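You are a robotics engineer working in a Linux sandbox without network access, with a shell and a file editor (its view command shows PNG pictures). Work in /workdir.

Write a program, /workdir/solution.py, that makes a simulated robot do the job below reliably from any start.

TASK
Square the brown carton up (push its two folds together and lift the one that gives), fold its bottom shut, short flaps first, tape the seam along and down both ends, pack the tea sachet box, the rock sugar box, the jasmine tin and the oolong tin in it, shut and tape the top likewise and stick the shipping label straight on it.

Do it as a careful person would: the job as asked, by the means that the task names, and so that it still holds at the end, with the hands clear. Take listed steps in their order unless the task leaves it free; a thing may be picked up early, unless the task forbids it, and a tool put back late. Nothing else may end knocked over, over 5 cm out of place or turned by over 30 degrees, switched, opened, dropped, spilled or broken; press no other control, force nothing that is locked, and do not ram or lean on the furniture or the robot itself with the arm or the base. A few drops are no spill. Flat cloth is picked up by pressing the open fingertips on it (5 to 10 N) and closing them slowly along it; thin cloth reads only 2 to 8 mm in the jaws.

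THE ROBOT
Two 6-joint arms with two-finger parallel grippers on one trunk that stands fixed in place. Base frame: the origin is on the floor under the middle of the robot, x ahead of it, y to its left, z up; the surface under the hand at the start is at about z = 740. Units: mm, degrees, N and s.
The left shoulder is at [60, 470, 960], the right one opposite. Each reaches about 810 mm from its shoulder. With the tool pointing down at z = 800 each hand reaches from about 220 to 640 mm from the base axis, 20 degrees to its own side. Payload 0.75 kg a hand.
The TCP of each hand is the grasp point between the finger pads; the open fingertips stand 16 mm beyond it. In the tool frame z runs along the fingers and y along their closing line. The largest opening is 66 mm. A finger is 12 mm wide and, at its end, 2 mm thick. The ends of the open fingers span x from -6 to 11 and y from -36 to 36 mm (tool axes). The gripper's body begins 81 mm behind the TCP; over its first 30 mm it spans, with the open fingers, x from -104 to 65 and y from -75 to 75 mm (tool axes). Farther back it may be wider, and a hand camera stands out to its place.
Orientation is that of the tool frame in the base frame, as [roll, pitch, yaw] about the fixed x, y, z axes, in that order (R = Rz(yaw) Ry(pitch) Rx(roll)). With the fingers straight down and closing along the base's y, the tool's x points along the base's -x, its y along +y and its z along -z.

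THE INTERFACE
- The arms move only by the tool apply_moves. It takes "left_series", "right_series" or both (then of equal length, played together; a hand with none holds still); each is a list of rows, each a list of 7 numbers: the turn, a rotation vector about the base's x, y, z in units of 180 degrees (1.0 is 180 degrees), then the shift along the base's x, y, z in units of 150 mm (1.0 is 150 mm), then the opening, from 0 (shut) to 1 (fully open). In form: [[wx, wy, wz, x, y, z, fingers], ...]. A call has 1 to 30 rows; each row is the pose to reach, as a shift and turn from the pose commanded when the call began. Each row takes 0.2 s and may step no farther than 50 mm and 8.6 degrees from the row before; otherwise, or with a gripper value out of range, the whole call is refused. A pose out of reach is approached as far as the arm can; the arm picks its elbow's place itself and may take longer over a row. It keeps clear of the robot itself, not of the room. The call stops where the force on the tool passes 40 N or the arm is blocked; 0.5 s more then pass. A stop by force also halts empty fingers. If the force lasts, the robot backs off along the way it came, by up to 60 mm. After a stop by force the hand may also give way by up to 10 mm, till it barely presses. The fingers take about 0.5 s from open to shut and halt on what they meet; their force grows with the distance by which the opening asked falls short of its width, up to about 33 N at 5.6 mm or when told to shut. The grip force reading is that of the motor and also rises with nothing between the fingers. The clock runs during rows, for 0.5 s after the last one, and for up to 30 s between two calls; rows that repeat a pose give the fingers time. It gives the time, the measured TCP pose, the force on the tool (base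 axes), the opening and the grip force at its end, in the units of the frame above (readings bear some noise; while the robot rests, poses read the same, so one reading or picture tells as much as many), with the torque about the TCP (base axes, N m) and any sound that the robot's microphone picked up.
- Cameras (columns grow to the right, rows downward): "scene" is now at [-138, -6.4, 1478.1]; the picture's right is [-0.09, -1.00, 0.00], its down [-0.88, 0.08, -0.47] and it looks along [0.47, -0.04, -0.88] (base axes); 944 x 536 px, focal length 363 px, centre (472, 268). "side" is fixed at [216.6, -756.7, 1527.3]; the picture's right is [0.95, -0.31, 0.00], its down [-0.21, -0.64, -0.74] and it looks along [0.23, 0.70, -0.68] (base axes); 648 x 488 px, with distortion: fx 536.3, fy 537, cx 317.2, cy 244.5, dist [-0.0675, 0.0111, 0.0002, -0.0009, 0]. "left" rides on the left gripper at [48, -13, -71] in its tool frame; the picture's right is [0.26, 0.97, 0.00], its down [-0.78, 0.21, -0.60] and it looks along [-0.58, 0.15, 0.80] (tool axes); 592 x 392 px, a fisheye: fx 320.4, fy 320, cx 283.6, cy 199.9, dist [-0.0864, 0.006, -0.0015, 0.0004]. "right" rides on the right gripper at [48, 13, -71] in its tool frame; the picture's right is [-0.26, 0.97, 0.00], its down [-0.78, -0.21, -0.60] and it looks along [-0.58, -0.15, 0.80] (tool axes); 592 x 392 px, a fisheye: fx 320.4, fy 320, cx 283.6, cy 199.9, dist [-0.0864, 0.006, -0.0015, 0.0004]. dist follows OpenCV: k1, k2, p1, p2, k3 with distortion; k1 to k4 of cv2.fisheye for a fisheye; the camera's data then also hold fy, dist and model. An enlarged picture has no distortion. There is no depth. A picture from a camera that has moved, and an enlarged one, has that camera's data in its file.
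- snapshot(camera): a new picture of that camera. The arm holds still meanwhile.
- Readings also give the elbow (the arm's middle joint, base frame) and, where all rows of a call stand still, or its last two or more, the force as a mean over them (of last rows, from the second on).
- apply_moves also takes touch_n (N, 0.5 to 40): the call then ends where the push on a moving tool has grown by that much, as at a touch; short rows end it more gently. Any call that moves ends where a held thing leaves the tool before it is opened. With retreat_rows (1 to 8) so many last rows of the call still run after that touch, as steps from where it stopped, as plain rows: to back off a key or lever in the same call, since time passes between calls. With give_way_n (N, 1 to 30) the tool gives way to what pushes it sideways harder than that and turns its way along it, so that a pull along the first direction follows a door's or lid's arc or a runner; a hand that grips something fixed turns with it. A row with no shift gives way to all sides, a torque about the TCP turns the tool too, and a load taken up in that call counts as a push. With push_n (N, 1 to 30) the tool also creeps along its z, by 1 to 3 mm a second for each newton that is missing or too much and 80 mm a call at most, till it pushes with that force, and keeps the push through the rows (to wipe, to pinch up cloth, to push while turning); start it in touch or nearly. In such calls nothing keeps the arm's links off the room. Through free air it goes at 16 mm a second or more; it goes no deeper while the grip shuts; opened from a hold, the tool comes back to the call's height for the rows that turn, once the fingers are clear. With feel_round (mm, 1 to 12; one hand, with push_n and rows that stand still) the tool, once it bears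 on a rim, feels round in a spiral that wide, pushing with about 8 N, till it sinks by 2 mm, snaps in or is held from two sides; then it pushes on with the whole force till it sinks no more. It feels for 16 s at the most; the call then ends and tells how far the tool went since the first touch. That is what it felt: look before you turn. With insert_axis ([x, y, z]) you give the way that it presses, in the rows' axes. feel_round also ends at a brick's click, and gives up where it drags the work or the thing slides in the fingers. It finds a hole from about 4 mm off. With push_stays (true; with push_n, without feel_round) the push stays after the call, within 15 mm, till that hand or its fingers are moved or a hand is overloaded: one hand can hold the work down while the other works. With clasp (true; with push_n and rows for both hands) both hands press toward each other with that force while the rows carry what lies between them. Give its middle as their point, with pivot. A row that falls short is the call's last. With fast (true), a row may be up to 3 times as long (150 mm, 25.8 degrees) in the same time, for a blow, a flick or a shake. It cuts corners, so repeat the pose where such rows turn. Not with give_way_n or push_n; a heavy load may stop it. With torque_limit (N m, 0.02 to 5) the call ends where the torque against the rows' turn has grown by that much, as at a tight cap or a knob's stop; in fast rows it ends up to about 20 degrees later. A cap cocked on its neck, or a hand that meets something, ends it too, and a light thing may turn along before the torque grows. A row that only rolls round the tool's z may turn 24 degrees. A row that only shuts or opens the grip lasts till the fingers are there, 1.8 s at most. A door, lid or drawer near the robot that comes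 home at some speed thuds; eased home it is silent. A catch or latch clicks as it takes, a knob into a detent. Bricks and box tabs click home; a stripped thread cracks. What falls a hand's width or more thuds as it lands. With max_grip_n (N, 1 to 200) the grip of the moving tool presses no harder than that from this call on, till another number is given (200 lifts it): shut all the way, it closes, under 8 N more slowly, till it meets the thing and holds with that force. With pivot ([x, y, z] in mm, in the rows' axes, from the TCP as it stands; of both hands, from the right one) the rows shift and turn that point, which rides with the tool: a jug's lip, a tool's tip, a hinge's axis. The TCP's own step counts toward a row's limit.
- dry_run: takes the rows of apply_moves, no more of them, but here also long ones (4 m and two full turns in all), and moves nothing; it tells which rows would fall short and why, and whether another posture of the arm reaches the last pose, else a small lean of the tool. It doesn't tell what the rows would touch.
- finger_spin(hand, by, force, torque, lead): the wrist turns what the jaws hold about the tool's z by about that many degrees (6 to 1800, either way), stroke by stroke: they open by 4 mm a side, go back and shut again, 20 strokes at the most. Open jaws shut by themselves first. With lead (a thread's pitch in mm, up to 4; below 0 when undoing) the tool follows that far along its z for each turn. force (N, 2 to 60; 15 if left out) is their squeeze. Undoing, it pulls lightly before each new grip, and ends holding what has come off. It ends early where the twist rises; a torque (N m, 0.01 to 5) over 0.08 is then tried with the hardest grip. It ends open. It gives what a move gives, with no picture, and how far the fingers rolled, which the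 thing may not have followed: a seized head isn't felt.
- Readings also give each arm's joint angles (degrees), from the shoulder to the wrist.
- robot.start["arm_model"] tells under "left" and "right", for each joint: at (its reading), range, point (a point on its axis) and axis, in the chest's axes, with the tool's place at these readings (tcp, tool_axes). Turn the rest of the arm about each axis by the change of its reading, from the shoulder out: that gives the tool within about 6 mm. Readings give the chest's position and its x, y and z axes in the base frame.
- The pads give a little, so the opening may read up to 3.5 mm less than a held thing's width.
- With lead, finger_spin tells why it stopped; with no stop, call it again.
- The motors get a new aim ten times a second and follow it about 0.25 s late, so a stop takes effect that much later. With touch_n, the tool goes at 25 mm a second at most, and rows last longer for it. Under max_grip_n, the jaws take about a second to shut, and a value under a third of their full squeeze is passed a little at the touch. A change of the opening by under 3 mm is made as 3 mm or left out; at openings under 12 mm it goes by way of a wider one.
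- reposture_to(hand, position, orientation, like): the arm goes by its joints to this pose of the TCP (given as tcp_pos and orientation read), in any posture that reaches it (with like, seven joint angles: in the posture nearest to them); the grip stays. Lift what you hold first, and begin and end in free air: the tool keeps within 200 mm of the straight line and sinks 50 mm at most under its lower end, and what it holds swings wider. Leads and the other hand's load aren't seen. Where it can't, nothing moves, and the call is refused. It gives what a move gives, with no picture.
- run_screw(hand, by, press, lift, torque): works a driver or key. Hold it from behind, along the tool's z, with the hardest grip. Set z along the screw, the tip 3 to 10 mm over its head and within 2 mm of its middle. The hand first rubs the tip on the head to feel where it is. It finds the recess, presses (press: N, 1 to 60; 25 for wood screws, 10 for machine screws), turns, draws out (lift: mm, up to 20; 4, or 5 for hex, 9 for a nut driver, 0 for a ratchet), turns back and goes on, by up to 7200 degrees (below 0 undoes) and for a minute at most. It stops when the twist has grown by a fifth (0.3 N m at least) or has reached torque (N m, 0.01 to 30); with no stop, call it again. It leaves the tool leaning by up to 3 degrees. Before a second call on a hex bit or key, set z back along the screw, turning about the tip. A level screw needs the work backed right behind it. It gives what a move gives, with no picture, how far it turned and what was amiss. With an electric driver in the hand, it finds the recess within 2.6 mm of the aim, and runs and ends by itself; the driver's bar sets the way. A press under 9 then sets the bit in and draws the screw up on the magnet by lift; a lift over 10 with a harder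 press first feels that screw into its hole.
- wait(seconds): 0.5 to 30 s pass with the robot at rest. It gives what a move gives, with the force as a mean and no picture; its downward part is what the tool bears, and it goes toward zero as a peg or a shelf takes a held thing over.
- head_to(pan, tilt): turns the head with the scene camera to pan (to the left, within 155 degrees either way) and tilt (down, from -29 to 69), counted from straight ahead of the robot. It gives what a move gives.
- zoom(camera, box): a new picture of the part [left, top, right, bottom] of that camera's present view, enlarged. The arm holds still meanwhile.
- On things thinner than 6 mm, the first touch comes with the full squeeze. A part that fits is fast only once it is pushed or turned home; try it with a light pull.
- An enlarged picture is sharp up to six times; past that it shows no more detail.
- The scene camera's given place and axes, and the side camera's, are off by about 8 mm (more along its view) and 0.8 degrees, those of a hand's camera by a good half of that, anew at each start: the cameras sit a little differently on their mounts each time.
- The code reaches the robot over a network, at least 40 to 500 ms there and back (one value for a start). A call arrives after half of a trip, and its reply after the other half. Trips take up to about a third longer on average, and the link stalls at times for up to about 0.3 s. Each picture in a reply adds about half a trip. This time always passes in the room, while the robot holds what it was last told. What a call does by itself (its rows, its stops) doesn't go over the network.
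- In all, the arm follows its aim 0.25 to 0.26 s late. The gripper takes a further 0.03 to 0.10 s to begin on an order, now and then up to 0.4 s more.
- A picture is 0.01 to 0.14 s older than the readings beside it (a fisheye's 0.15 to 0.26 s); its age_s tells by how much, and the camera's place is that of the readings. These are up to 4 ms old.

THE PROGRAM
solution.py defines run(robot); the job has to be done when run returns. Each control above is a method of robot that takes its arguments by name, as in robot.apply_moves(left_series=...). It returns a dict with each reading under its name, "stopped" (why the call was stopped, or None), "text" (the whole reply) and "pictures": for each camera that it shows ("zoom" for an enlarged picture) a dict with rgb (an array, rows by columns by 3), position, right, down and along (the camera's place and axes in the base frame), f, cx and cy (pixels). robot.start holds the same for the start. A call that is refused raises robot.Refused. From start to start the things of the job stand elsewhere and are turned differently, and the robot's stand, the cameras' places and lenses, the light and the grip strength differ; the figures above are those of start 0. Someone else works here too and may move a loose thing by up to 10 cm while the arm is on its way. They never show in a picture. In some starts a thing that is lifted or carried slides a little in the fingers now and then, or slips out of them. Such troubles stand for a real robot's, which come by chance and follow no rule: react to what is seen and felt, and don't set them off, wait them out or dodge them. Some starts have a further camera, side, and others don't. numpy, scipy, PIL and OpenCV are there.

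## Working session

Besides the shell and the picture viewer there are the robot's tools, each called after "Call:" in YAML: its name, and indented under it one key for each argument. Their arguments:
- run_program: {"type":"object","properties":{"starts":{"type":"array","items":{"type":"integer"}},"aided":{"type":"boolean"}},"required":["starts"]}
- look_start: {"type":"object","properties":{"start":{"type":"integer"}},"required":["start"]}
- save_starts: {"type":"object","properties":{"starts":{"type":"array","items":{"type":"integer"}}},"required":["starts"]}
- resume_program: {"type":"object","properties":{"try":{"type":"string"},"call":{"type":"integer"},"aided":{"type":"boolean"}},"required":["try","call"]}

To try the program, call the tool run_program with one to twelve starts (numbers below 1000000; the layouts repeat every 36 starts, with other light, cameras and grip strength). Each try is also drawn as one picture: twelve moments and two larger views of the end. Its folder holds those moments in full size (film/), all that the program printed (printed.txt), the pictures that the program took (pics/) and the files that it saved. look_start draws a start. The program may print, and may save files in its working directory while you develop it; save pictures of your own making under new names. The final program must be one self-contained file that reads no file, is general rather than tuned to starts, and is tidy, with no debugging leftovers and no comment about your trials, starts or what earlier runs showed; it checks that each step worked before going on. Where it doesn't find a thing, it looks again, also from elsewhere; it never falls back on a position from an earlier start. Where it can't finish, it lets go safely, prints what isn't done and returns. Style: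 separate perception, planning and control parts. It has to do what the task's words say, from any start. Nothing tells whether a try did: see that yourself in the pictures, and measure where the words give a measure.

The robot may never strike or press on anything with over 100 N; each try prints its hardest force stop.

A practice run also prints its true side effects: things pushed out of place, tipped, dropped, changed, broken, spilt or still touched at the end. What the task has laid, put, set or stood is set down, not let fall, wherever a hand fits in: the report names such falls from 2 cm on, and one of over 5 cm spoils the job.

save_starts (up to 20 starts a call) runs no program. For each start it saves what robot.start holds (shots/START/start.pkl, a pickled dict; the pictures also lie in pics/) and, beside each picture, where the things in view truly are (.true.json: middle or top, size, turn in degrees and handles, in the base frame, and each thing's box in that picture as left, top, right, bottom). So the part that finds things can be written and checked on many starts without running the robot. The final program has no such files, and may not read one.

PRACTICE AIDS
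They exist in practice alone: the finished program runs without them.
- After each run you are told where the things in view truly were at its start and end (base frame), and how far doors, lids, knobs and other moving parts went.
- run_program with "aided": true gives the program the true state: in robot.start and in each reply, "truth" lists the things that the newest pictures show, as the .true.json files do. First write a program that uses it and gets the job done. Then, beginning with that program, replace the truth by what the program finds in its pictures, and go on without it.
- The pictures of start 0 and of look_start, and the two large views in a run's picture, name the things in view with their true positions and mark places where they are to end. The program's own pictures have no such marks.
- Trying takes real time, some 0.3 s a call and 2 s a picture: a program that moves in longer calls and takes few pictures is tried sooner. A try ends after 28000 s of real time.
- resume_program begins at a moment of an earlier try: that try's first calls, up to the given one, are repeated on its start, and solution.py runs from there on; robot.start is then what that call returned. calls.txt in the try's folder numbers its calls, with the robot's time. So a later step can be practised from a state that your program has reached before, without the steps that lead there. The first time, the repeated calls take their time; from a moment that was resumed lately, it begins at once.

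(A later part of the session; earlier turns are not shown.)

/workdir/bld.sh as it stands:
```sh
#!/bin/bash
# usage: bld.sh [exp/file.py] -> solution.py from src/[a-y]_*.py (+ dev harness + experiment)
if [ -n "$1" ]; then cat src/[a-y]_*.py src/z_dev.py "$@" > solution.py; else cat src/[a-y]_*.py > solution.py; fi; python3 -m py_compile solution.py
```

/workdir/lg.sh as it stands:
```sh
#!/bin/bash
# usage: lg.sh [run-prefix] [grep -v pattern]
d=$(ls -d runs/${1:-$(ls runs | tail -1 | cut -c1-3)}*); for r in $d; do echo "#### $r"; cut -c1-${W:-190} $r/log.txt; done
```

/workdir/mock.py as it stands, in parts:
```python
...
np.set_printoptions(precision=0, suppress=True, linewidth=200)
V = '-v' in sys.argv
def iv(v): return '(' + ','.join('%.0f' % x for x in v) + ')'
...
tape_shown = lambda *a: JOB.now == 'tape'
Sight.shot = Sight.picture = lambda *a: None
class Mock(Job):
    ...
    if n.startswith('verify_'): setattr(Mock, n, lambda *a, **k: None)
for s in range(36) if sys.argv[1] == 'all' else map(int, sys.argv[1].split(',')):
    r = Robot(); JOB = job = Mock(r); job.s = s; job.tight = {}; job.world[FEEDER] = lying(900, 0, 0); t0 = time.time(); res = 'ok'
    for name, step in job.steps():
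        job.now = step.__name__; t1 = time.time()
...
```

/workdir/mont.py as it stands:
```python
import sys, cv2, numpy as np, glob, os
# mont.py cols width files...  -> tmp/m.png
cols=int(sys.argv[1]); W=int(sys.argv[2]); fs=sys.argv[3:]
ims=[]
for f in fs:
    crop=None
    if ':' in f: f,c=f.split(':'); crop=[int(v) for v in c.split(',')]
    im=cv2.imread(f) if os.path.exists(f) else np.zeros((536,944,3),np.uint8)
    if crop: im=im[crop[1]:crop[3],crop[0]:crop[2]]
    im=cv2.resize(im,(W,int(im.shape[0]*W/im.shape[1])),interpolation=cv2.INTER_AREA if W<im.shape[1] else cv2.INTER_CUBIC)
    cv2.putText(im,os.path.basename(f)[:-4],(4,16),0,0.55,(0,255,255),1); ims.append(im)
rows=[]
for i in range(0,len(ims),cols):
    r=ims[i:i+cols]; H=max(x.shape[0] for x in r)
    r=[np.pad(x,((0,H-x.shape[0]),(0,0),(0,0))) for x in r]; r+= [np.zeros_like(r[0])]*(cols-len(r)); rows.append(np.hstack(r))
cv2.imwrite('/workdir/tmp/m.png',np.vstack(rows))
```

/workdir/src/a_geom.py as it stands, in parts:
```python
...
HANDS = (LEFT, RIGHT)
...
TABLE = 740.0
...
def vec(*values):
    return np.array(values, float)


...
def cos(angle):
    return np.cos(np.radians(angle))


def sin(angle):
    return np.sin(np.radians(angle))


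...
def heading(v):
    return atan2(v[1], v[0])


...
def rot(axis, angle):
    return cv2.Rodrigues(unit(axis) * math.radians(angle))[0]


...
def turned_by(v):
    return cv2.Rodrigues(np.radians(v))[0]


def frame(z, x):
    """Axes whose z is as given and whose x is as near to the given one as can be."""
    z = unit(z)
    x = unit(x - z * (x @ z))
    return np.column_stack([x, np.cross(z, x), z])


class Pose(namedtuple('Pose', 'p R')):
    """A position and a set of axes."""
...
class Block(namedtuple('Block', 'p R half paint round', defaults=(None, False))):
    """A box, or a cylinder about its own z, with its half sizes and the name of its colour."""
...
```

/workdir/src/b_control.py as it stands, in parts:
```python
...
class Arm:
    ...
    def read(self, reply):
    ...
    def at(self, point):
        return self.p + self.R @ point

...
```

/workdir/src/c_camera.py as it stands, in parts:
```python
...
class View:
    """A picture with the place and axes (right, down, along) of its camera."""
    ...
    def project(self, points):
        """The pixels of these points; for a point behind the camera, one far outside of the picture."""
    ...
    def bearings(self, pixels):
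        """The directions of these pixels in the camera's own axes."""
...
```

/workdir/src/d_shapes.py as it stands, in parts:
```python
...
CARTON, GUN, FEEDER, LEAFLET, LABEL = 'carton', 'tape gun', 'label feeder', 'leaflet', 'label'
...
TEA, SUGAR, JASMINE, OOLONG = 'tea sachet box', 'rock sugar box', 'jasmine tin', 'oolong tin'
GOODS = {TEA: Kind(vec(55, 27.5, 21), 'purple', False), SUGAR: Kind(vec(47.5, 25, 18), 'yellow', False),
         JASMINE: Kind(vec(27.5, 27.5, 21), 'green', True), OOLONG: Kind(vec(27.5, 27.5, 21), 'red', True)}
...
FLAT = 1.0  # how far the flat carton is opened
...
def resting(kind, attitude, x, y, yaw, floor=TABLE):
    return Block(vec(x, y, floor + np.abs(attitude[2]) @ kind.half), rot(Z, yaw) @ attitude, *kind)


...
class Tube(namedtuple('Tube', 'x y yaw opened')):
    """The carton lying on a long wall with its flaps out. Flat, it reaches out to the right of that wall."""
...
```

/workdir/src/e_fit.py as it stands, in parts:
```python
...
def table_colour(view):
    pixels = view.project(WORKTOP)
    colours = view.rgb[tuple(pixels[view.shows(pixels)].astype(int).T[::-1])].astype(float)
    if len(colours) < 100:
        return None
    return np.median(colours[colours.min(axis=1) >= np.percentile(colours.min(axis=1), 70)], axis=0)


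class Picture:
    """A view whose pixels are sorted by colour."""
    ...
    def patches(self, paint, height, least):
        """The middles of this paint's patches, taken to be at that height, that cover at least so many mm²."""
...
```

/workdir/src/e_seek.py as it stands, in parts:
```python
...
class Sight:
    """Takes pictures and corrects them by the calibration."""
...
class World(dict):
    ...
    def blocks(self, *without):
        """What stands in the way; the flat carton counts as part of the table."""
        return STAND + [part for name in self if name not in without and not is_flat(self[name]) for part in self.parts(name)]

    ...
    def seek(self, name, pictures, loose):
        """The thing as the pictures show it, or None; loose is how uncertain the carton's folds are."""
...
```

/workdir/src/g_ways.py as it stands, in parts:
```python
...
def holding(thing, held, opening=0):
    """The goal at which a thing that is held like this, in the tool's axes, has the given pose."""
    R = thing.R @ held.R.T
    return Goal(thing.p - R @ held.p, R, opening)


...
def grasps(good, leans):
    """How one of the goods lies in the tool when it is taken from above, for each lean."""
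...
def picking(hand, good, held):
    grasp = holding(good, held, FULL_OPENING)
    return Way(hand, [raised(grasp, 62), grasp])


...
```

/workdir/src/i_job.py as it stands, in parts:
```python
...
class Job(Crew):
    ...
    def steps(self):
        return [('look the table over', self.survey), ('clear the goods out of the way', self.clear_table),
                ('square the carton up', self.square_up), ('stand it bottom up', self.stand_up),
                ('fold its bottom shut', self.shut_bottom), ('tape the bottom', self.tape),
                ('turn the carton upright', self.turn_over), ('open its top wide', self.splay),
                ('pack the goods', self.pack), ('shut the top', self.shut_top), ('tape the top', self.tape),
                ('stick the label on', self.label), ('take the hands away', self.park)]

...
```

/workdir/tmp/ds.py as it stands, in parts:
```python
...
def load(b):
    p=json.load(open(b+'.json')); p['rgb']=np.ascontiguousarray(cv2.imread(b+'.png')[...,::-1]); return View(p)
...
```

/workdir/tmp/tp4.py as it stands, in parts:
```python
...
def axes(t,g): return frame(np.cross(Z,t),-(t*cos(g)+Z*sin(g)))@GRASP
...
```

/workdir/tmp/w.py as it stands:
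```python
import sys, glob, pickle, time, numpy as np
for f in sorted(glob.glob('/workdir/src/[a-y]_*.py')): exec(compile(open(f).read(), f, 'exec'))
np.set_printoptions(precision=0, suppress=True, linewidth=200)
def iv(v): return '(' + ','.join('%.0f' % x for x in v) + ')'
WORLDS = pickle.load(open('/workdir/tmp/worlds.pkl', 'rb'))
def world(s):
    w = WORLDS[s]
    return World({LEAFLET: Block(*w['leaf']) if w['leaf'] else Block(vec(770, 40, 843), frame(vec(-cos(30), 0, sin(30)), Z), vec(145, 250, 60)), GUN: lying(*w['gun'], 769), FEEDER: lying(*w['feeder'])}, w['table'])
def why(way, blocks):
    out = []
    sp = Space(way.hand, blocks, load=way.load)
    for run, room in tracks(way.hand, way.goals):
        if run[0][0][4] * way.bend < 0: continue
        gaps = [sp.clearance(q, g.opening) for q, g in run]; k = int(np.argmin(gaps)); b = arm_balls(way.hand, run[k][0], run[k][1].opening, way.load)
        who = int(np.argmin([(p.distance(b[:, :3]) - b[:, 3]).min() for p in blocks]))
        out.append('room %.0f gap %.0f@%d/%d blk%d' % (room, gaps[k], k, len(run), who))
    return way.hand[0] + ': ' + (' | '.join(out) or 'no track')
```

```bash
cd /workdir; ./lg.sh
```

```text
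#### runs/097_start11
  [1010] see carton (342,23,152,90,90,87,91,-1,844) 0.74/1890 n1 err(2,1) y-0.7 
  [1011] label None 0.00/0 | true (-305,-143,-31) y28.3 t0
  [1019] take_label | r p(460,-253,817) miss(-0,2,1) r0 F(-3,-3,1) w29.7
  [1020] take_label | r p(461,-252,817) miss(-1,0,1) r0 F(2,3,-3) w29.7
  [1021] take_label | r p(459,-253,819) miss(1,1,-1) r0 F(2,2,-3) w29.7
  [1022] take_label | r p(500,-252,812) miss(1,0,0) r1 F(-3,-2,2) w29.7
  [1023] take_label | r p(502,-251,813) miss(-1,0,-1) r1 F(-2,-3,1) w29.7
  [1024] take_label | r p(504,-251,825) miss(-2,-0,-13) r2 F(-1,-1,7) w0.2
  [1025] take_label | r p(464,-250,943) miss(1,-2,2) r0 F(3,2,-1) w0.2
  [1035] see carton (342,23,152,90,90,87,91,-1,844) 0.65/2580 n2 err(2,1) y-0.6 BBF:90 BTF:90 BW:91 FBF:90 FTF:90 LTF:90 LW:89 RBF:90 RTF:90 RW:89
  [1036] lay_label | r p(343,-19,923) miss(-0,1,-2) r0 F(0,0,1) w0.2
  [1037] lay_label | r p(343,-18,919) miss(-0,-0,2) r0 F(-3,-2,2) w0.2
  [1038] lay_label | r p(343,-17,921) miss(0,-1,-0) r1 F(0,-1,-1) w0.2
  [1039] label (7,-33,49) y-0.4 t39 0.92/350 | true (5,-32,47) y-0.6 t42
  [1040] lay_label | r p(335,-17,920) miss(2,-1,1) r0 F(4,2,-2) w0.2
  [1041] lay_label | r p(353,-27,855) miss(0,-0,-3) r0 F(-4,-2,4) w0.2
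  [1046] dab | l p(290,11,862) miss(-1,-0,-2) r0 F(1,-0,1) w13.9
  [1047] dab | l p(289,10,850) miss(-0,0,-4) r0 F(-3,0,21) w13.4
  [1048] dab | l p(324,-4,858) miss(1,-5,2) r0 F(-2,5,-0) w13.9
  [1049] dab | l p(325,-9,850) miss(-1,0,-4) r1 F(-2,6,18) w13.6
  [1051] lay_label | r p(433,-72,904) miss(-1,2,2) r0 F(-2,-0,-2) w10.1
  [1055] dab | l p(345,-24,861) miss(1,3,-1) r0 F(-2,5,-1) w13.9
  [1056] dab | l p(349,-22,850) miss(-2,1,-4) r1 F(-3,3,19) w13.4
  [1057] dab | l p(379,-11,856) miss(-2,-1,4) r0 F(-2,5,-0) w13.9
  [1058] dab | l p(378,-14,850) miss(-1,2,-4) r1 F(-1,1,18) w13.6
  [1059] dab | l p(356,-50,861) miss(0,-1,-1) r0 F(-3,6,-0) w13.9
  [1060] dab | l p(357,-53,850) miss(-1,2,-4) r1 F(-0,-0,18) w13.4
  [1061] dab | l p(314,-31,864) miss(-1,3,-4) r1 F(2,-6,-1) w13.9
  [1062] dab | l p(314,-28,850) miss(0,1,-4) r0 F(-2,1,18) w13.2
  [1063] dab | l p(274,-8,857) miss(-0,2,3) r0 F(2,-5,-1) w13.9
  [1064] dab | l p(273,-6,850) miss(1,-1,-4) r0 F(-1,3,19) w13.4
  [1065] dab | l p(294,33,861) miss(1,-0,-1) r1 F(2,-4,-1) w13.9
  [1066] dab | l p(297,34,849) miss(-1,-2,-3) r1 F(-2,1,20) w13.4
  [1067] dab | l p(334,14,860) miss(2,-3,0) r0 F(-2,4,-2) w13.9
  [1068] dab | l p(338,9,850) miss(-3,2,-4) r1 F(-4,1,18) w13.4
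  [1073] see carton (342,24,152,90,90,87,91,-1,844) 0.80/2050 n1 err(1,1) y-0.7 
  [1074] label (2,-38,-0) y-0.5 t0 1.00/380 | true (0,-37,-1) y-0.7 t0
== 11 stick the label on done, ck 1074, t 0 cpu 8
== 12 take the hands away done, ck 1075, t 2889 cpu 0
```

```bash
cd /workdir && for d in runs/055* runs/078* runs/079* runs/090* runs/09[1-7]*; do echo "$d first $(stat -c '%y' $d/solution.py | cut -c12-19) log $(stat -c '%w' $d/log.txt 2>/dev/null| cut -c12-19)..$(stat -c '%y' $d/log.txt 2>/dev/null| cut -c12-19) film $(stat -c '%y' $d/film.png | cut -c12-19) calls $(wc -l < $d/calls.txt) pics $(ls $d/pics | grep -c png)"; done; tail -3 runs/097*/calls.txt | cut -c1-200; awk '{print $3}' runs/097*/calls.txt | sort | uniq -c | sort -rn | head; head -5 runs/097*/calls.txt | cut -c1-200; nproc; uptime
```

```text
runs/055_start0 first 11:50:32 log 11:50:36..11:50:36 film 00:00:00 calls 110 pics 58
runs/055_start31 first 11:50:33 log 11:50:37..11:50:37 film 00:00:00 calls 110 pics 58
runs/055_start5 first 11:50:34 log 11:50:37..11:50:37 film 00:00:00 calls 110 pics 58
runs/078_start11 first 14:23:20 log 14:23:24..14:28:46 film 00:00:00 calls 76 pics 25
runs/078_start16 first 14:24:06 log 14:24:09..14:29:05 film 00:00:00 calls 75 pics 25
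runs/078_start18 first 14:23:20 log 14:23:24..14:28:14 film 00:00:00 calls 77 pics 25
runs/078_start2 first 14:23:20 log 14:23:24..14:28:04 film 00:00:00 calls 76 pics 25
runs/078_start20 first 14:24:05 log 14:24:07..14:29:04 film 00:00:00 calls 76 pics 25
runs/078_start27 first 14:24:46 log 14:24:49..14:29:27 film 00:00:00 calls 76 pics 25
runs/078_start30 first 14:23:20 log 14:23:24..14:29:22 film 00:00:00 calls 77 pics 25
runs/078_start35 first 14:24:06 log 14:24:09..14:29:26 film 00:00:00 calls 76 pics 25
runs/078_start6 first 14:24:46 log 14:24:48..14:29:39 film 00:00:00 calls 77 pics 25
runs/078_start7 first 14:24:05 log 14:24:08..14:29:17 film 00:00:00 calls 76 pics 25
runs/079_start27 first 15:09:23 log 15:09:26..15:21:25 film 00:00:00 calls 236 pics 58
runs/090_start11 first 16:48:10 log 16:48:13..17:13:43 film 00:00:00 calls 483 pics 104
runs/090_start18 first 16:48:11 log 16:48:13..17:11:11 film 00:00:00 calls 432 pics 103
runs/091_start11 first 17:17:52 log 17:37:34..17:38:38 film 00:00:00 calls 506 pics 7
runs/092_start11 first 17:40:48 log 17:40:52..17:46:14 film 00:00:00 calls 564 pics 14
runs/093_start11 first 17:48:38 log 17:48:41..17:53:45 film 00:00:00 calls 564 pics 14
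runs/094_start11 first 17:55:21 log 18:00:43..18:01:52 film 00:00:00 calls 586 pics 9
runs/095_start11 first 18:07:21 log 18:07:24..18:13:33 film 00:00:00 calls 665 pics 23
runs/096_start11 first 18:16:10 log 18:16:13..18:43:28 film 00:00:00 calls 1021 pics 75
runs/097_start11 first 18:51:01 log 19:15:21..19:19:37 film 00:00:00 calls 1075 pics 10
1073 2886.6 s zoom
1074 2887.6 s zoom
1075 2889.2 s apply_moves
   1075 s
1 1.3 s head_to
2 5.9 s apply_moves
3 11.8 s apply_moves
4 17.5 s apply_moves
5 21.1 s apply_moves
2
 19:21:33 up 11:05,  0 users,  load average: 0.24, 0.07, 0.04
```

View /workdir/runs/097_start11/film.png

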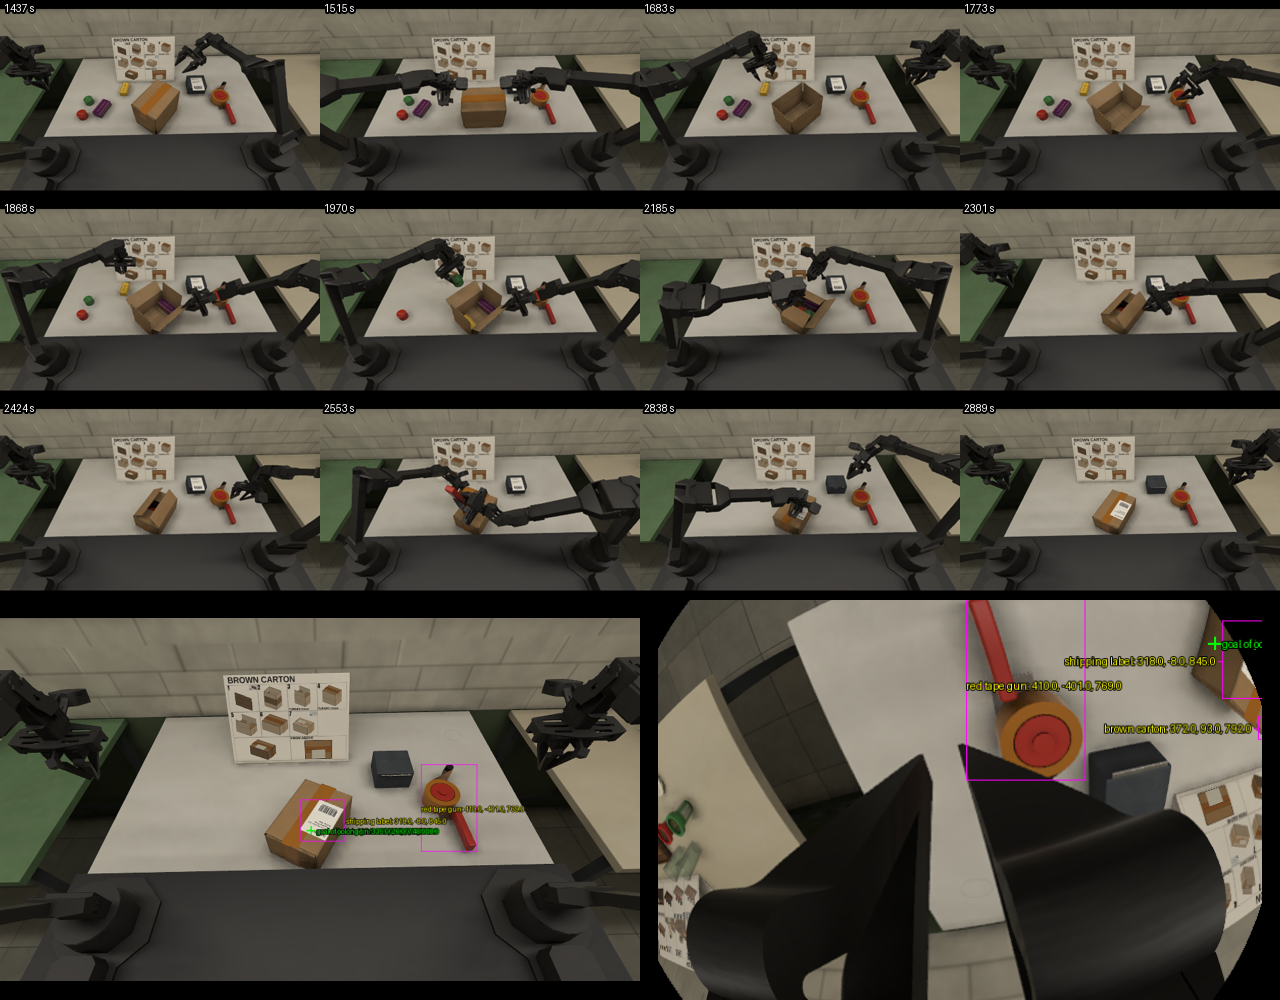

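```bash
cd /workdir
./bld.sh && cp solution.py tmp/clean_097.py; ls shots/0/pics; python3 mont.py 3 520 $(for s in 0 4 9 13 14 15 17 19 21 28 2 30; do echo shots/$s/pics/000_scene.png:250,0,750,330; done)
```

```text
000_left.json
000_left.png
000_left.true.json
000_right.json
000_right.png
000_right.true.json
000_scene.json
000_scene.png
000_scene.true.json
000_side.json
000_side.png
000_side.true.json
```

View /workdir/tmp/m.png

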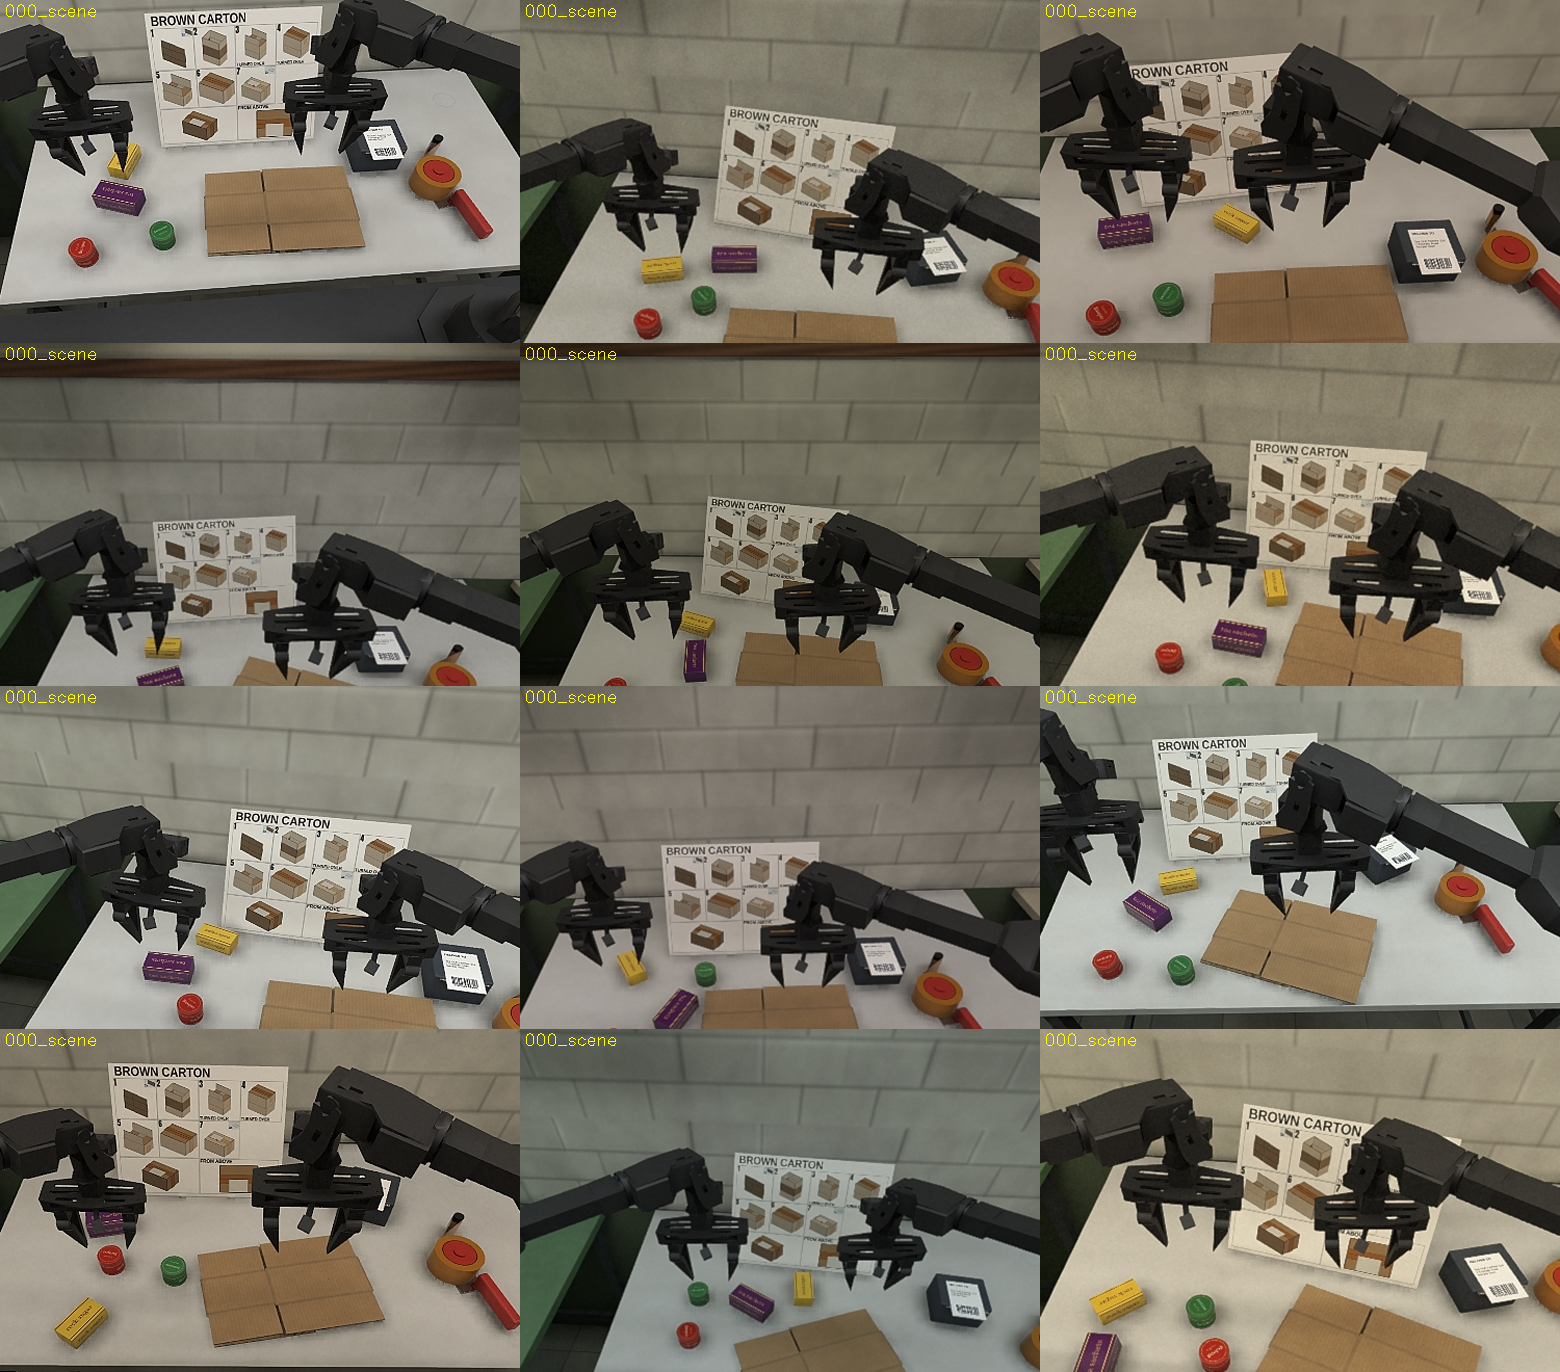

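```bash
cd /workdir && sed -n 1,62p src/c_camera.py && cat > tmp/t2.py <<'E'
exec(open('tmp/w.py').read())
import json
def view(s):
    st = pickle.load(open(f'shots/{s}/start.pkl','rb')); v = View(st['pictures']['scene'])
    d = json.load(open(f'shots/{s}/pics/000_scene.true.json')); d = d if isinstance(d, list) else d['things']
    return v, d
v, d = view(0); print(d[0], v.__dict__.keys())
E
OMP_NUM_THREADS=1 python3 tmp/t2.py
```

```text
# ======================================================================================
# Perception: pictures and the cameras' calibration
# ======================================================================================

class View:
    """A picture with the place and axes (right, down, along) of its camera."""

    def __init__(self, picture):
        self.rgb = np.ascontiguousarray(picture['rgb'])
        self.position = vec(*picture['position'])
        u, _, v = np.linalg.svd(np.column_stack([picture['right'], picture['down'], picture['along']]))
        self.axes = u @ v
        self.focal = vec(picture['f'], picture.get('fy') or picture['f'])
        self.centre = vec(picture['cx'], picture['cy']) - 0.5
        self.fisheye = vec(*picture['dist']) if picture.get('model') == 'fisheye' else None
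        self.size = vec(*self.rgb.shape[1::-1])

    def stretch(self, angle):
        return 1 + sum(k * angle ** (2 * i + 2) for i, k in enumerate(self.fisheye))

    def project(self, points):
        """The pixels of these points; for a point behind the camera, one far outside of the picture."""
        local = (np.asarray(points) - self.position) @ self.axes
        across, ahead = local[..., :2], local[..., 2:]
        if self.fisheye is None:
            return self.centre + self.focal * across / np.maximum(ahead, 1e-2)
        radius = np.linalg.norm(across, axis=-1, keepdims=True) + 1e-9
        angle = np.arctan2(radius, ahead)
        return self.centre + self.focal * across / radius * angle * self.stretch(np.minimum(angle, 1.4))

    def bearings(self, pixels):
        """The directions of these pixels in the camera's own axes."""
        across = (np.asarray(pixels, float) - self.centre) / self.focal
        radius = np.linalg.norm(across, axis=-1, keepdims=True) + 1e-9
        angle = np.arctan(radius)
        if self.fisheye is not None:
            for _ in range(8):
                angle = radius / self.stretch(angle)
        return np.concatenate([across / radius * np.sin(angle), np.cos(angle)], axis=-1)

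    def on_level(self, pixels, z):
        """Where the rays of these pixels meet the level z."""
        rays = self.bearings(pixels) @ self.axes.T
        return self.position + rays * (z - self.position[2]) / np.minimum(rays[..., 2:], -1e-3)

    def shows(self, pixels, border=2):
        return ((pixels >= border) & (pixels <= self.size - 1 - border)).all(axis=-1)


# A picture as it came, the hand that carried its camera (None for the head), and that arm's joint readings.
Shot = namedtuple('Shot', 'view hand q')


def landmarks(view):
    """Bearings and descriptors of distinctive spots, leaving out the dark parts of the robot."""
    grey = cv2.cvtColor(view.rgb, cv2.COLOR_RGB2GRAY)
    dark = cv2.morphologyEx((view.rgb.max(axis=2) < 0.4 * np.percentile(grey, 90)).astype(np.uint8),
                            cv2.MORPH_OPEN, np.ones((5, 5)))
    spots, marks = cv2.SIFT_create(1200, contrastThreshold=0.02).detectAndCompute(
        grey, 1 - cv2.dilate(dark, np.ones((7, 7))))
{'name': 'brown carton', 'centre': [457.0, -105.0, 742.0], 'size': [220.0, 101.0, 4.0], 'yaw': -92.0, 'tilt': 0, 'foot_top_z': [740.0, 743.0]} dict_keys(['rgb', 'position', 'axes', 'focal', 'centre', 'fisheye', 'size'])
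```

```bash
cd /workdir && cat > tmp/t2.py <<'E'
exec(open('tmp/w.py').read())
def view(s):
    v = View(pickle.load(open(f'shots/{s}/start.pkl','rb'))['pictures']['scene']); P = Picture(v, table_colour(v)); A = []; B = []
    for n, (x, y, yaw) in WORLDS[s]['goods'].items():
        c = vec(x, y, 764); sp = [p for p in P.patches(GOODS[n].paint, 764, 1500) if np.linalg.norm(p - c) < 45]
        if sp: A.append(c); B.append(v.project(sp[0]))
    a0 = v.axes.copy()
    def res(w):
        v.axes = turned_by(w) @ a0
        return np.r_[(v.project(vec(*A)) - vec(*B)).ravel() / 1.5, w / 0.8] if A else w
    res(optimize.least_squares(res, np.zeros(3), loss='soft_l1').x); return v
def face(x, y, yaw): return Pose(vec(x, y, TABLE), rot(Z, yaw) @ frame(vec(-cos(27), 0, sin(27)), Z))   # x up the sheet, y sideways
sift = cv2.SIFT_create(contrastThreshold=0.02)
def feats(v):
    g = cv2.resize(cv2.cvtColor(v.rgb, cv2.COLOR_RGB2GRAY), None, fx=3, fy=3, interpolation=cv2.INTER_CUBIC); m = np.zeros_like(g); m[:1000, 900:2100] = 1
    k, d = sift.detectAndCompute(g, m); return (np.array([p.pt for p in k]) + .5) / 3 - .5, d
v0 = view(0); sg = np.sign(face(0,0,0).R[1,1])
r = optimize.least_squares(lambda w: (v0.project(vec(*[face(*w).at(a, b*sg, 0) for a, b in ((0,210),(297,210),(297,-210))])) - vec((405.8,141.3),(388.5,12.5),(559.6,5.8))).ravel(), (700,0,0)); print(r.x, r.fun)
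F0 = face(*r.x); p0, d0 = feats(v0); rays = v0.bearings(p0) @ v0.axes.T; P = v0.position + rays * ((F0.p - v0.position) @ F0.R[:,2] / (rays @ F0.R[:,2]))[:,None]
L = (P - F0.p) @ F0.R; ok = (L[:,0] > 0) & (L[:,0] < 297) & (abs(L[:,1]) < 210); L, d0 = L[ok], d0[ok]
for s in range(36):
    v = view(s); p, d = feats(v); M = [a for a, b in cv2.BFMatcher().knnMatch(d0, d, k=2) if a.distance < .75 * b.distance]
    A, B = L[[m.queryIdx for m in M]], p[[m.trainIdx for m in M]]; H, inl = cv2.findHomography(A[:,:2], B, cv2.RANSAC, 1.5); A, B = A[inl[:,0]>0], B[inl[:,0]>0]
    r = optimize.least_squares(lambda w: (v.project(face(*w).p + A @ face(*w).R.T) - B).ravel(), (700,0,0)); F = face(*r.x)
    blk = Block(F.at(149, 0, -60), F.R, vec(145, 250, 60)); old = WORLDS[s]['leaf']
    w = world(s); w[LEAFLET] = blk; g = w.pop(GUN); P = Picture(v, table_colour(v)); gun = w.seek(GUN, [P], .1)
    print(s, len(A), iv(r.x), '%.1f' % r.fun.std(), iv(blk.p), old and iv(old[0]), 'gun', gun and iv(np.r_[gun.p[:2], heading(gun.R[:,0])]), iv(WORLDS[s]['gun']))
    if not old:
        WORLDS[s]['leaf'] = tuple(blk)
        if gun: WORLDS[s]['gun'] = (*gun.p[:2], heading(gun.R[:,0]))
pickle.dump(WORLDS, open('tmp/worlds2.pkl','wb'))
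E
OMP_NUM_THREADS=1 python3 tmp/t2.py
```

```text
[ 710. -103.   -0.] [ 0. -2.  0.  2. -1.  1.]
0 1965 (710,-103,-0) 0.0 (831,-103,846) None gun (462,-594,9) (440,-586,9)
1 132 (722,50,12) 0.9 (840,75,846) None gun (573,-515,6) (599,-564,5)
2 64 (647,-82,-4) 0.5 (768,-91,846) (766,-67,843) gun (347,-672,2) (343,-683,2)
3 91 (610,-43,2) 0.3 (731,-39,846) None gun None (430,-458,5)
4 99 (758,15,-9) 0.5 (877,-5,846) None gun (564,-505,-2) (574,-520,-2)
5 125 (676,48,1) 0.6 (797,51,846) None gun None (430,-480,5)
6 85 (715,96,3) 0.4 (836,102,846) (820,106,843) gun (530,-472,-13) (523,-473,-11)
7 111 (664,-1,1) 0.4 (785,0,846) (767,21,843) gun (420,-502,10) (414,-491,10)
8 102 (686,-64,-4) 0.3 (807,-72,846) None gun None (430,-562,5)
9 146 (691,72,8) 0.5 (811,89,846) None gun None (430,-520,5)
10 99 (684,21,8) 0.3 (804,37,846) None gun (450,-517,1) (444,-506,2)
11 212 (654,106,0) 0.7 (775,107,846) (771,105,843) gun (422,-383,9) (414,-391,10)
12 179 (676,179,-12) 0.4 (794,154,846) None gun None (430,-409,5)
13 65 (778,17,9) 0.4 (898,35,846) None gun None (430,-572,5)
14 108 (754,-24,-12) 0.3 (873,-49,846) None gun (443,-548,14) (430,-552,15)
15 95 (761,-5,2) 0.7 (882,-0,846) None gun (516,-553,-1) (510,-532,-0)
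16 142 (771,67,7) 0.3 (892,83,846) (868,96,843) gun (444,-529,15) (440,-520,16)
17 193 (700,2,1) 0.9 (821,3,846) None gun None (430,-530,5)
18 84 (680,120,-8) 0.4 (800,103,846) (776,104,843) gun (497,-530,6) (496,-524,7)
19 70 (705,3,1) 0.7 (826,5,846) None gun (474,-482,10) (490,-502,9)
20 97 (636,-36,3) 0.5 (757,-29,846) (749,-1,843) gun (442,-513,17) (442,-514,18)
21 221 (811,71,4) 0.3 (932,80,846) None gun None (430,-510,5)
22 226 (663,92,2) 1.6 (784,98,846) None gun None (430,-384,5)
23 105 (707,168,2) 0.3 (828,171,846) None gun None (430,-388,5)
24 192 (700,126,-9) 0.4 (820,107,846) None gun None (430,-508,5)
25 176 (697,51,-1) 0.7 (818,49,846) None gun (463,-431,10) (464,-430,10)
26 163 (628,108,4) 0.4 (749,118,846) None gun None (430,-376,5)
27 250 (690,142,-13) 0.5 (808,115,846) (804,122,843) gun (395,-431,14) (401,-436,17)
28 264 (750,70,-4) 0.5 (870,62,846) None gun (454,-525,11) (444,-524,12)
29 119 (731,-91,-13) 0.6 (849,-117,846) None gun (481,-540,24) (460,-551,23)
30 143 (544,-43,-9) 0.7 (663,-62,846) (659,-52,842) gun (486,-557,3) (474,-561,3)
31 317 (708,45,1) 0.5 (829,46,846) None gun (436,-391,-10) (429,-392,-9)
32 180 (670,-108,-4) 0.5 (791,-116,846) None gun None (430,-556,5)
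33 128 (705,4,-10) 0.4 (825,-17,846) None gun (455,-538,7) (462,-545,7)
34 109 (707,-34,5) 0.9 (827,-23,846) None gun (513,-537,-6) (527,-556,-6)
35 197 (662,213,-1) 0.5 (783,211,846) (770,199,843) gun (419,-410,-5) (416,-413,-4)
```

```bash
cd /workdir && cp tmp/worlds2.pkl tmp/worlds.pkl && python3 - <<'E'
s = open('mock.py').read()
s = s.replace("    for name, step in job.steps():", "    for name, step in job.steps()[:LAST + 1]:")
s = s.replace("V = '-v' in sys.argv", "V = '-v' in sys.argv; LAST = next((int(a[2:]) for a in sys.argv if a.startswith('-l')), 99)")
s = s.replace("for s in range(36) if sys.argv[1] == 'all' else", "for s in range(36) if sys.argv[1] == 'all' else range(sys.argv[1] == 'odd', 36, 2) if sys.argv[1] in ('odd', 'even') else")
s = s.replace("Sight.shot = Sight.picture", "LAID = [0]\nfind_label = lambda p, g, loose: (LAID.__setitem__(0, 1) or g) if loose > 1 else g if LAID[0] else None\nSight.shot = Sight.picture")
s = s.replace("res = 'ok'", "res = 'ok'; LAID[0] = 0")
open('mock.py','w').write(s)
E
cat > mk2.sh <<'E'
#!/bin/bash
# both cores: mk2.sh [-lN]
export OMP_NUM_THREADS=1
python3 mock.py even "$@" > tmp/mock0.txt 2>&1 & python3 mock.py odd "$@" > tmp/mock1.txt 2>&1; wait; sort -n tmp/mock0.txt tmp/mock1.txt > tmp/mock.txt
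E
chmod +x mk2.sh; time ./mk2.sh -l3; cat tmp/mock.txt
```

```text
0 FAIL square_up: there is no room for the arms @ square_up:117 drag_into_place:131 calls 66 rows 647 cpu 13 
1 ok calls 136 rows 1664 cpu 16 
2 FAIL clear_table: the goods are still in the way @ clear_table:110 calls 160 rows 1624 cpu 28 
3 ok calls 102 rows 1226 cpu 10 
4 FAIL clear_table: there is no room for the arms @ clear_table:109 stow:91 calls 35 rows 353 cpu 4 
5 ok calls 130 rows 1742 cpu 18 
6 ok calls 158 rows 2153 cpu 19 
7 ok calls 114 rows 1301 cpu 17 
8 ok calls 96 rows 1194 cpu 12 
9 FAIL clear_table: there is no room for the arms @ clear_table:109 stow:91 calls 35 rows 357 cpu 2 
10 ok calls 112 rows 1325 cpu 17 
11 ok calls 98 rows 1211 cpu 11 
12 ok calls 97 rows 1179 cpu 19 
13 ok calls 129 rows 1522 cpu 30 
14 FAIL clear_table: there is no room for the arms @ clear_table:109 stow:91 calls 49 rows 484 cpu 5 
15 FAIL clear_table: there is no room for the arms @ clear_table:109 stow:91 calls 51 rows 517 cpu 4 
16 ok calls 114 rows 1351 cpu 23 
17 FAIL clear_table: there is no room for the arms @ clear_table:109 stow:91 calls 34 rows 358 cpu 3 
18 FAIL square_up: there is no room for the arms @ square_up:117 drag_into_place:131 calls 101 rows 1314 cpu 14 
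19 ok calls 128 rows 1460 cpu 14 
20 ok calls 112 rows 1339 cpu 13 
21 FAIL clear_table: there is no room for the arms @ clear_table:109 stow:91 calls 34 rows 343 cpu 2 
22 ok calls 98 rows 1212 cpu 13 
23 ok calls 97 rows 1209 cpu 12 
24 ok calls 131 rows 1590 cpu 14 
25 ok calls 113 rows 1320 cpu 18 
26 ok calls 98 rows 1293 cpu 15 
27 ok calls 84 rows 1060 cpu 12 
28 ok calls 112 rows 1332 cpu 18 
29 FAIL square_up: there is no room for the arms @ square_up:117 drag_into_place:131 calls 50 rows 493 cpu 7 
30 ok calls 151 rows 1840 cpu 17 
31 ok calls 111 rows 1325 cpu 17 
32 ok calls 114 rows 1351 cpu 13 
33 ok calls 114 rows 1474 cpu 20 
34 ok calls 131 rows 1657 cpu 17 square_up/feeder:-9
35 ok calls 100 rows 1206 cpu 16 
real	4m33.695s
user	8m16.948s
sys	0m0.350s
```

```bash
cd /workdir && cat > tmp/t1.py <<'E'
exec(open('tmp/w.py').read())
for s in range(36):
    W = WORLDS[s]; print('%2d' % s, 'tube', iv(W['tube']), ' '.join('%s%s' % (n[0], iv(v)) for n, v in W['goods'].items() if np.hypot(v[0]-60, v[1]-470) > 600))
for s, n in ((4,TEA),(9,SUGAR),(14,SUGAR),(15,SUGAR),(17,SUGAR),(21,SUGAR),(2,SUGAR)):
    w = world(s); w[CARTON] = Tube(*WORLDS[s]['tube'], FLAT); w.update({k: resting(GOODS[k], np.eye(3), *v) for k, v in WORLDS[s]['goods'].items()})
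    good = w[n]; print(s, n, iv(good.p), '%.0f' % heading(good.R[:,0]))
    for lean in (16, 26, 36, 46):
      for held in grasps(good, (lean, -lean)):
        for hand in HANDS:
            t = why(picking(hand, good, held), w.blocks(n))
            if 'no track' not in t: print('    ', lean, iv(holding(good, held).R[:,2]*10), t)
E
OMP_NUM_THREADS=1 python3 tmp/t1.py
```

```text
 0 tube (457,-105,-2) r(637,204,159)
 1 tube (515,-61,-10) 
 2 tube (279,-59,21) r(542,-88,2)
 3 tube (384,23,-19) 
 4 tube (360,25,1) t(623,143,-83)
 5 tube (380,45,0) 
 6 tube (348,-47,106) 
 7 tube (380,-5,0) r(588,-75,78)
 8 tube (357,-56,10) o(544,98,-128)
 9 tube (325,-9,1) r(580,55,-127)
10 tube (408,-20,13) o(574,105,2)
11 tube (380,95,0) 
12 tube (445,119,7) 
13 tube (420,-60,0) r(613,198,89)
14 tube (468,-59,-6) r(622,177,69)
15 tube (484,-38,-8) r(649,109,-165)
16 tube (360,23,17) j(587,11,-100)
17 tube (418,-48,1) r(642,208,76)
18 tube (460,-33,-30) 
19 tube (430,-5,0) j(598,102,95)
20 tube (302,-28,16) 
21 tube (420,-60,0) r(678,236,-75)
22 tube (400,128,3) j(594,100,-137)
23 tube (423,153,19) 
24 tube (413,4,-6) 
25 tube (430,45,0) 
26 tube (345,80,25) 
27 tube (375,35,1) 
28 tube (435,-55,10) 
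29 tube (444,-129,-6) 
30 tube (332,-75,-21) 
31 tube (386,-51,-7) 
32 tube (384,-48,-2) r(624,149,173)
33 tube (423,-108,-10) 
34 tube (437,-92,25) t(598,114,116)
35 tube (336,74,-19) 
4 tea sachet box (623,143,761) -83
     36 (1,-6,-8) l: room 2 gap 27@4/5 blk9 | room 2 gap 27@4/5 blk9
     36 (1,-6,-8) l: room 2 gap 7@4/5 blk9 | room 2 gap 7@4/5 blk9
     46 (1,-7,-7) l: room 3 gap 10@4/5 blk9 | room 3 gap 10@4/5 blk9
     46 (1,-7,-7) l: room 3 gap -20@4/5 blk9 | room 3 gap -20@4/5 blk9
9 rock sugar box (580,55,758) -127
14 rock sugar box (622,177,758) 69
15 rock sugar box (649,109,758) -165
17 rock sugar box (642,208,758) 76
21 rock sugar box (678,236,758) -75
2 rock sugar box (542,-88,758) 2
     16 (3,0,-10) r: room 10 gap 50@4/5 blk9 | room 4 gap 50@4/5 blk9
     16 (3,0,-10) r: room 10 gap 45@4/5 blk9 | room 4 gap 45@4/5 blk9
     26 (4,0,-9) r: room 15 gap 40@4/5 blk9 | room 15 gap 40@4/5 blk9
     26 (4,0,-9) r: room 15 gap 35@4/5 blk9 | room 15 gap 35@4/5 blk9
     36 (6,0,-8) r: room 17 gap 31@4/5 blk9 | room 17 gap 31@4/5 blk9
     36 (6,0,-8) r: room 17 gap 26@4/5 blk9 | room 17 gap 26@4/5 blk9
     46 (7,0,-7) r: room 17 gap 21@4/5 blk9 | room 17 gap 21@4/5 blk9
     46 (7,0,-7) r: room 17 gap 18@4/5 blk9 | room 17 gap 18@4/5 blk9
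```

```bash
cd /workdir && cut -c1-200 runs/090_start18/log.txt | sed -n 1,75p
```

```text
  [83] see tape gun (491,-530,769) 0.80/700 n3 err(5,6,0) y1 t0
  [83] see carton (457,-35,330,1) 0.66/3280 n3 err(3,2) y-0.2 
== 0 look the table over done, ck 83, t 0 cpu 34
== 1 clear the goods out of the way done, ck 153, t 0 cpu 11
  [157] see carton (457,-35,330,1) 0.73/1800 n1 BTF:0 BW:178
  [169] see carton (457,-35,330,1) 0.69/2925 n3 err(0,-0) y-0.3 
  [179] see carton (432,-24,338,1) 0.74/1770 n1 err(0,-0) y-0.6 
  [191] see carton (432,-24,338,1) 0.71/2695 n3 err(0,-0) y-0.4 
   !! [193] STOP stopped in row 6 (right hand): the force on the tool passed its limit at 42 N (the readings are from after the
  [193] TROUBLE stopped in row 6 (right hand): the force on the tool passed its limit at 42 N (the readings are from @ persist:1964 square_up:2049 drag_into_place:2067
  [193]  | l p(411,0,761) miss(0,0,0) r0 F(-4,3,1) w55.8 | r p(400,-186,760) miss(0,0,0) r0 F(-0,-0,1) w55.8
  [206] see carton (436,-22,337,1) 0.72/1715 n1 err(1,-1) y-0.2 
  [218] see carton (437,-22,337,1) 0.71/2695 n3 err(0,-0) y-0.1 
  [228] see carton (417,-14,342,1) 0.75/1760 n1 err(1,0) y-0.4 
  [240] see carton (418,-14,342,1) 0.70/2610 n3 err(1,0) y-0.3 
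  [250] see carton (412,-11,344,1) 0.68/1580 n1 err(1,-0) y-0.1 
  [263] see carton (411,-11,344,1) 0.70/3250 n3 err(1,-0) y0.1 
  [273] see carton (402,-9,346,1) 0.75/1735 n1 err(1,0) y0.1 
  [286] see carton (401,-8,346,1) 0.71/3125 n3 err(2,-0) y-0.0 
  [296] see carton (397,-6,348,1) 0.74/1730 n1 err(1,-0) y0.0 
  [308] see carton (398,-7,348,1) 0.67/2585 n3 err(1,-0) y0.0 
   !! [310] STOP stopped in row 6 (right hand): the force on the tool passed its limit at 45 N (the readings are from after the
  [310] TROUBLE stopped in row 6 (right hand): the force on the tool passed its limit at 45 N (the readings are from @ persist:1964 square_up:2049 drag_into_place:2067
  [310]  | l p(386,15,757) miss(0,0,0) r0 F(-3,4,4) w55.8 | r p(378,-175,759) miss(0,0,0) r0 F(-5,-4,9) w54.7
  [323] see carton (400,-6,347,1) 0.67/1550 n1 err(1,-1) y-0.4 
  [336] see carton (400,-6,347,1) 0.67/3050 n3 err(1,-1) y-0.2 
  [346] see carton (393,-5,348,1) 0.74/1715 n1 err(1,0) y-0.1 
  [358] see carton (394,-5,348,1) 0.68/2560 n3 err(1,0) y-0.1 
  [368] see carton (389,-3,350,1) 0.66/1535 n1 err(1,-1) y0.1 
  [381] see carton (388,-3,350,1) 0.70/3100 n3 err(2,-1) y-0.1 
  [391] see carton (387,-2,350,1) 0.75/1755 n1 err(1,0) y-0.4 
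  [404] see carton (387,-2,350,1) 0.68/3050 n3 err(1,-0) y-0.2 
  [414] see carton (386,-0,351,1) 0.72/1685 n1 err(1,-0) y0.2 
  [426] see carton (387,-0,351,1) 0.66/2590 n3 err(1,-1) y0.0 
   !! [428] STOP stopped in row 5 (right hand): the force on the tool passed its limit at 46 N (the readings are from after the
  [428] TROUBLE stopped in row 5 (right hand): the force on the tool passed its limit at 46 N (the readings are from @ persist:1964 square_up:2049 drag_into_place:2067
  [428]  | l p(383,20,756) miss(0,0,0) r0 F(-2,4,7) w56.9 | r p(367,-167,759) miss(0,0,0) r0 F(-7,-4,12) w54.7
GAVE UP square the carton up stopped in row 5 (right hand): the force on the tool passed its limit at 46 N (the readings are from after the stop); the commanded pose is now the measured one
```

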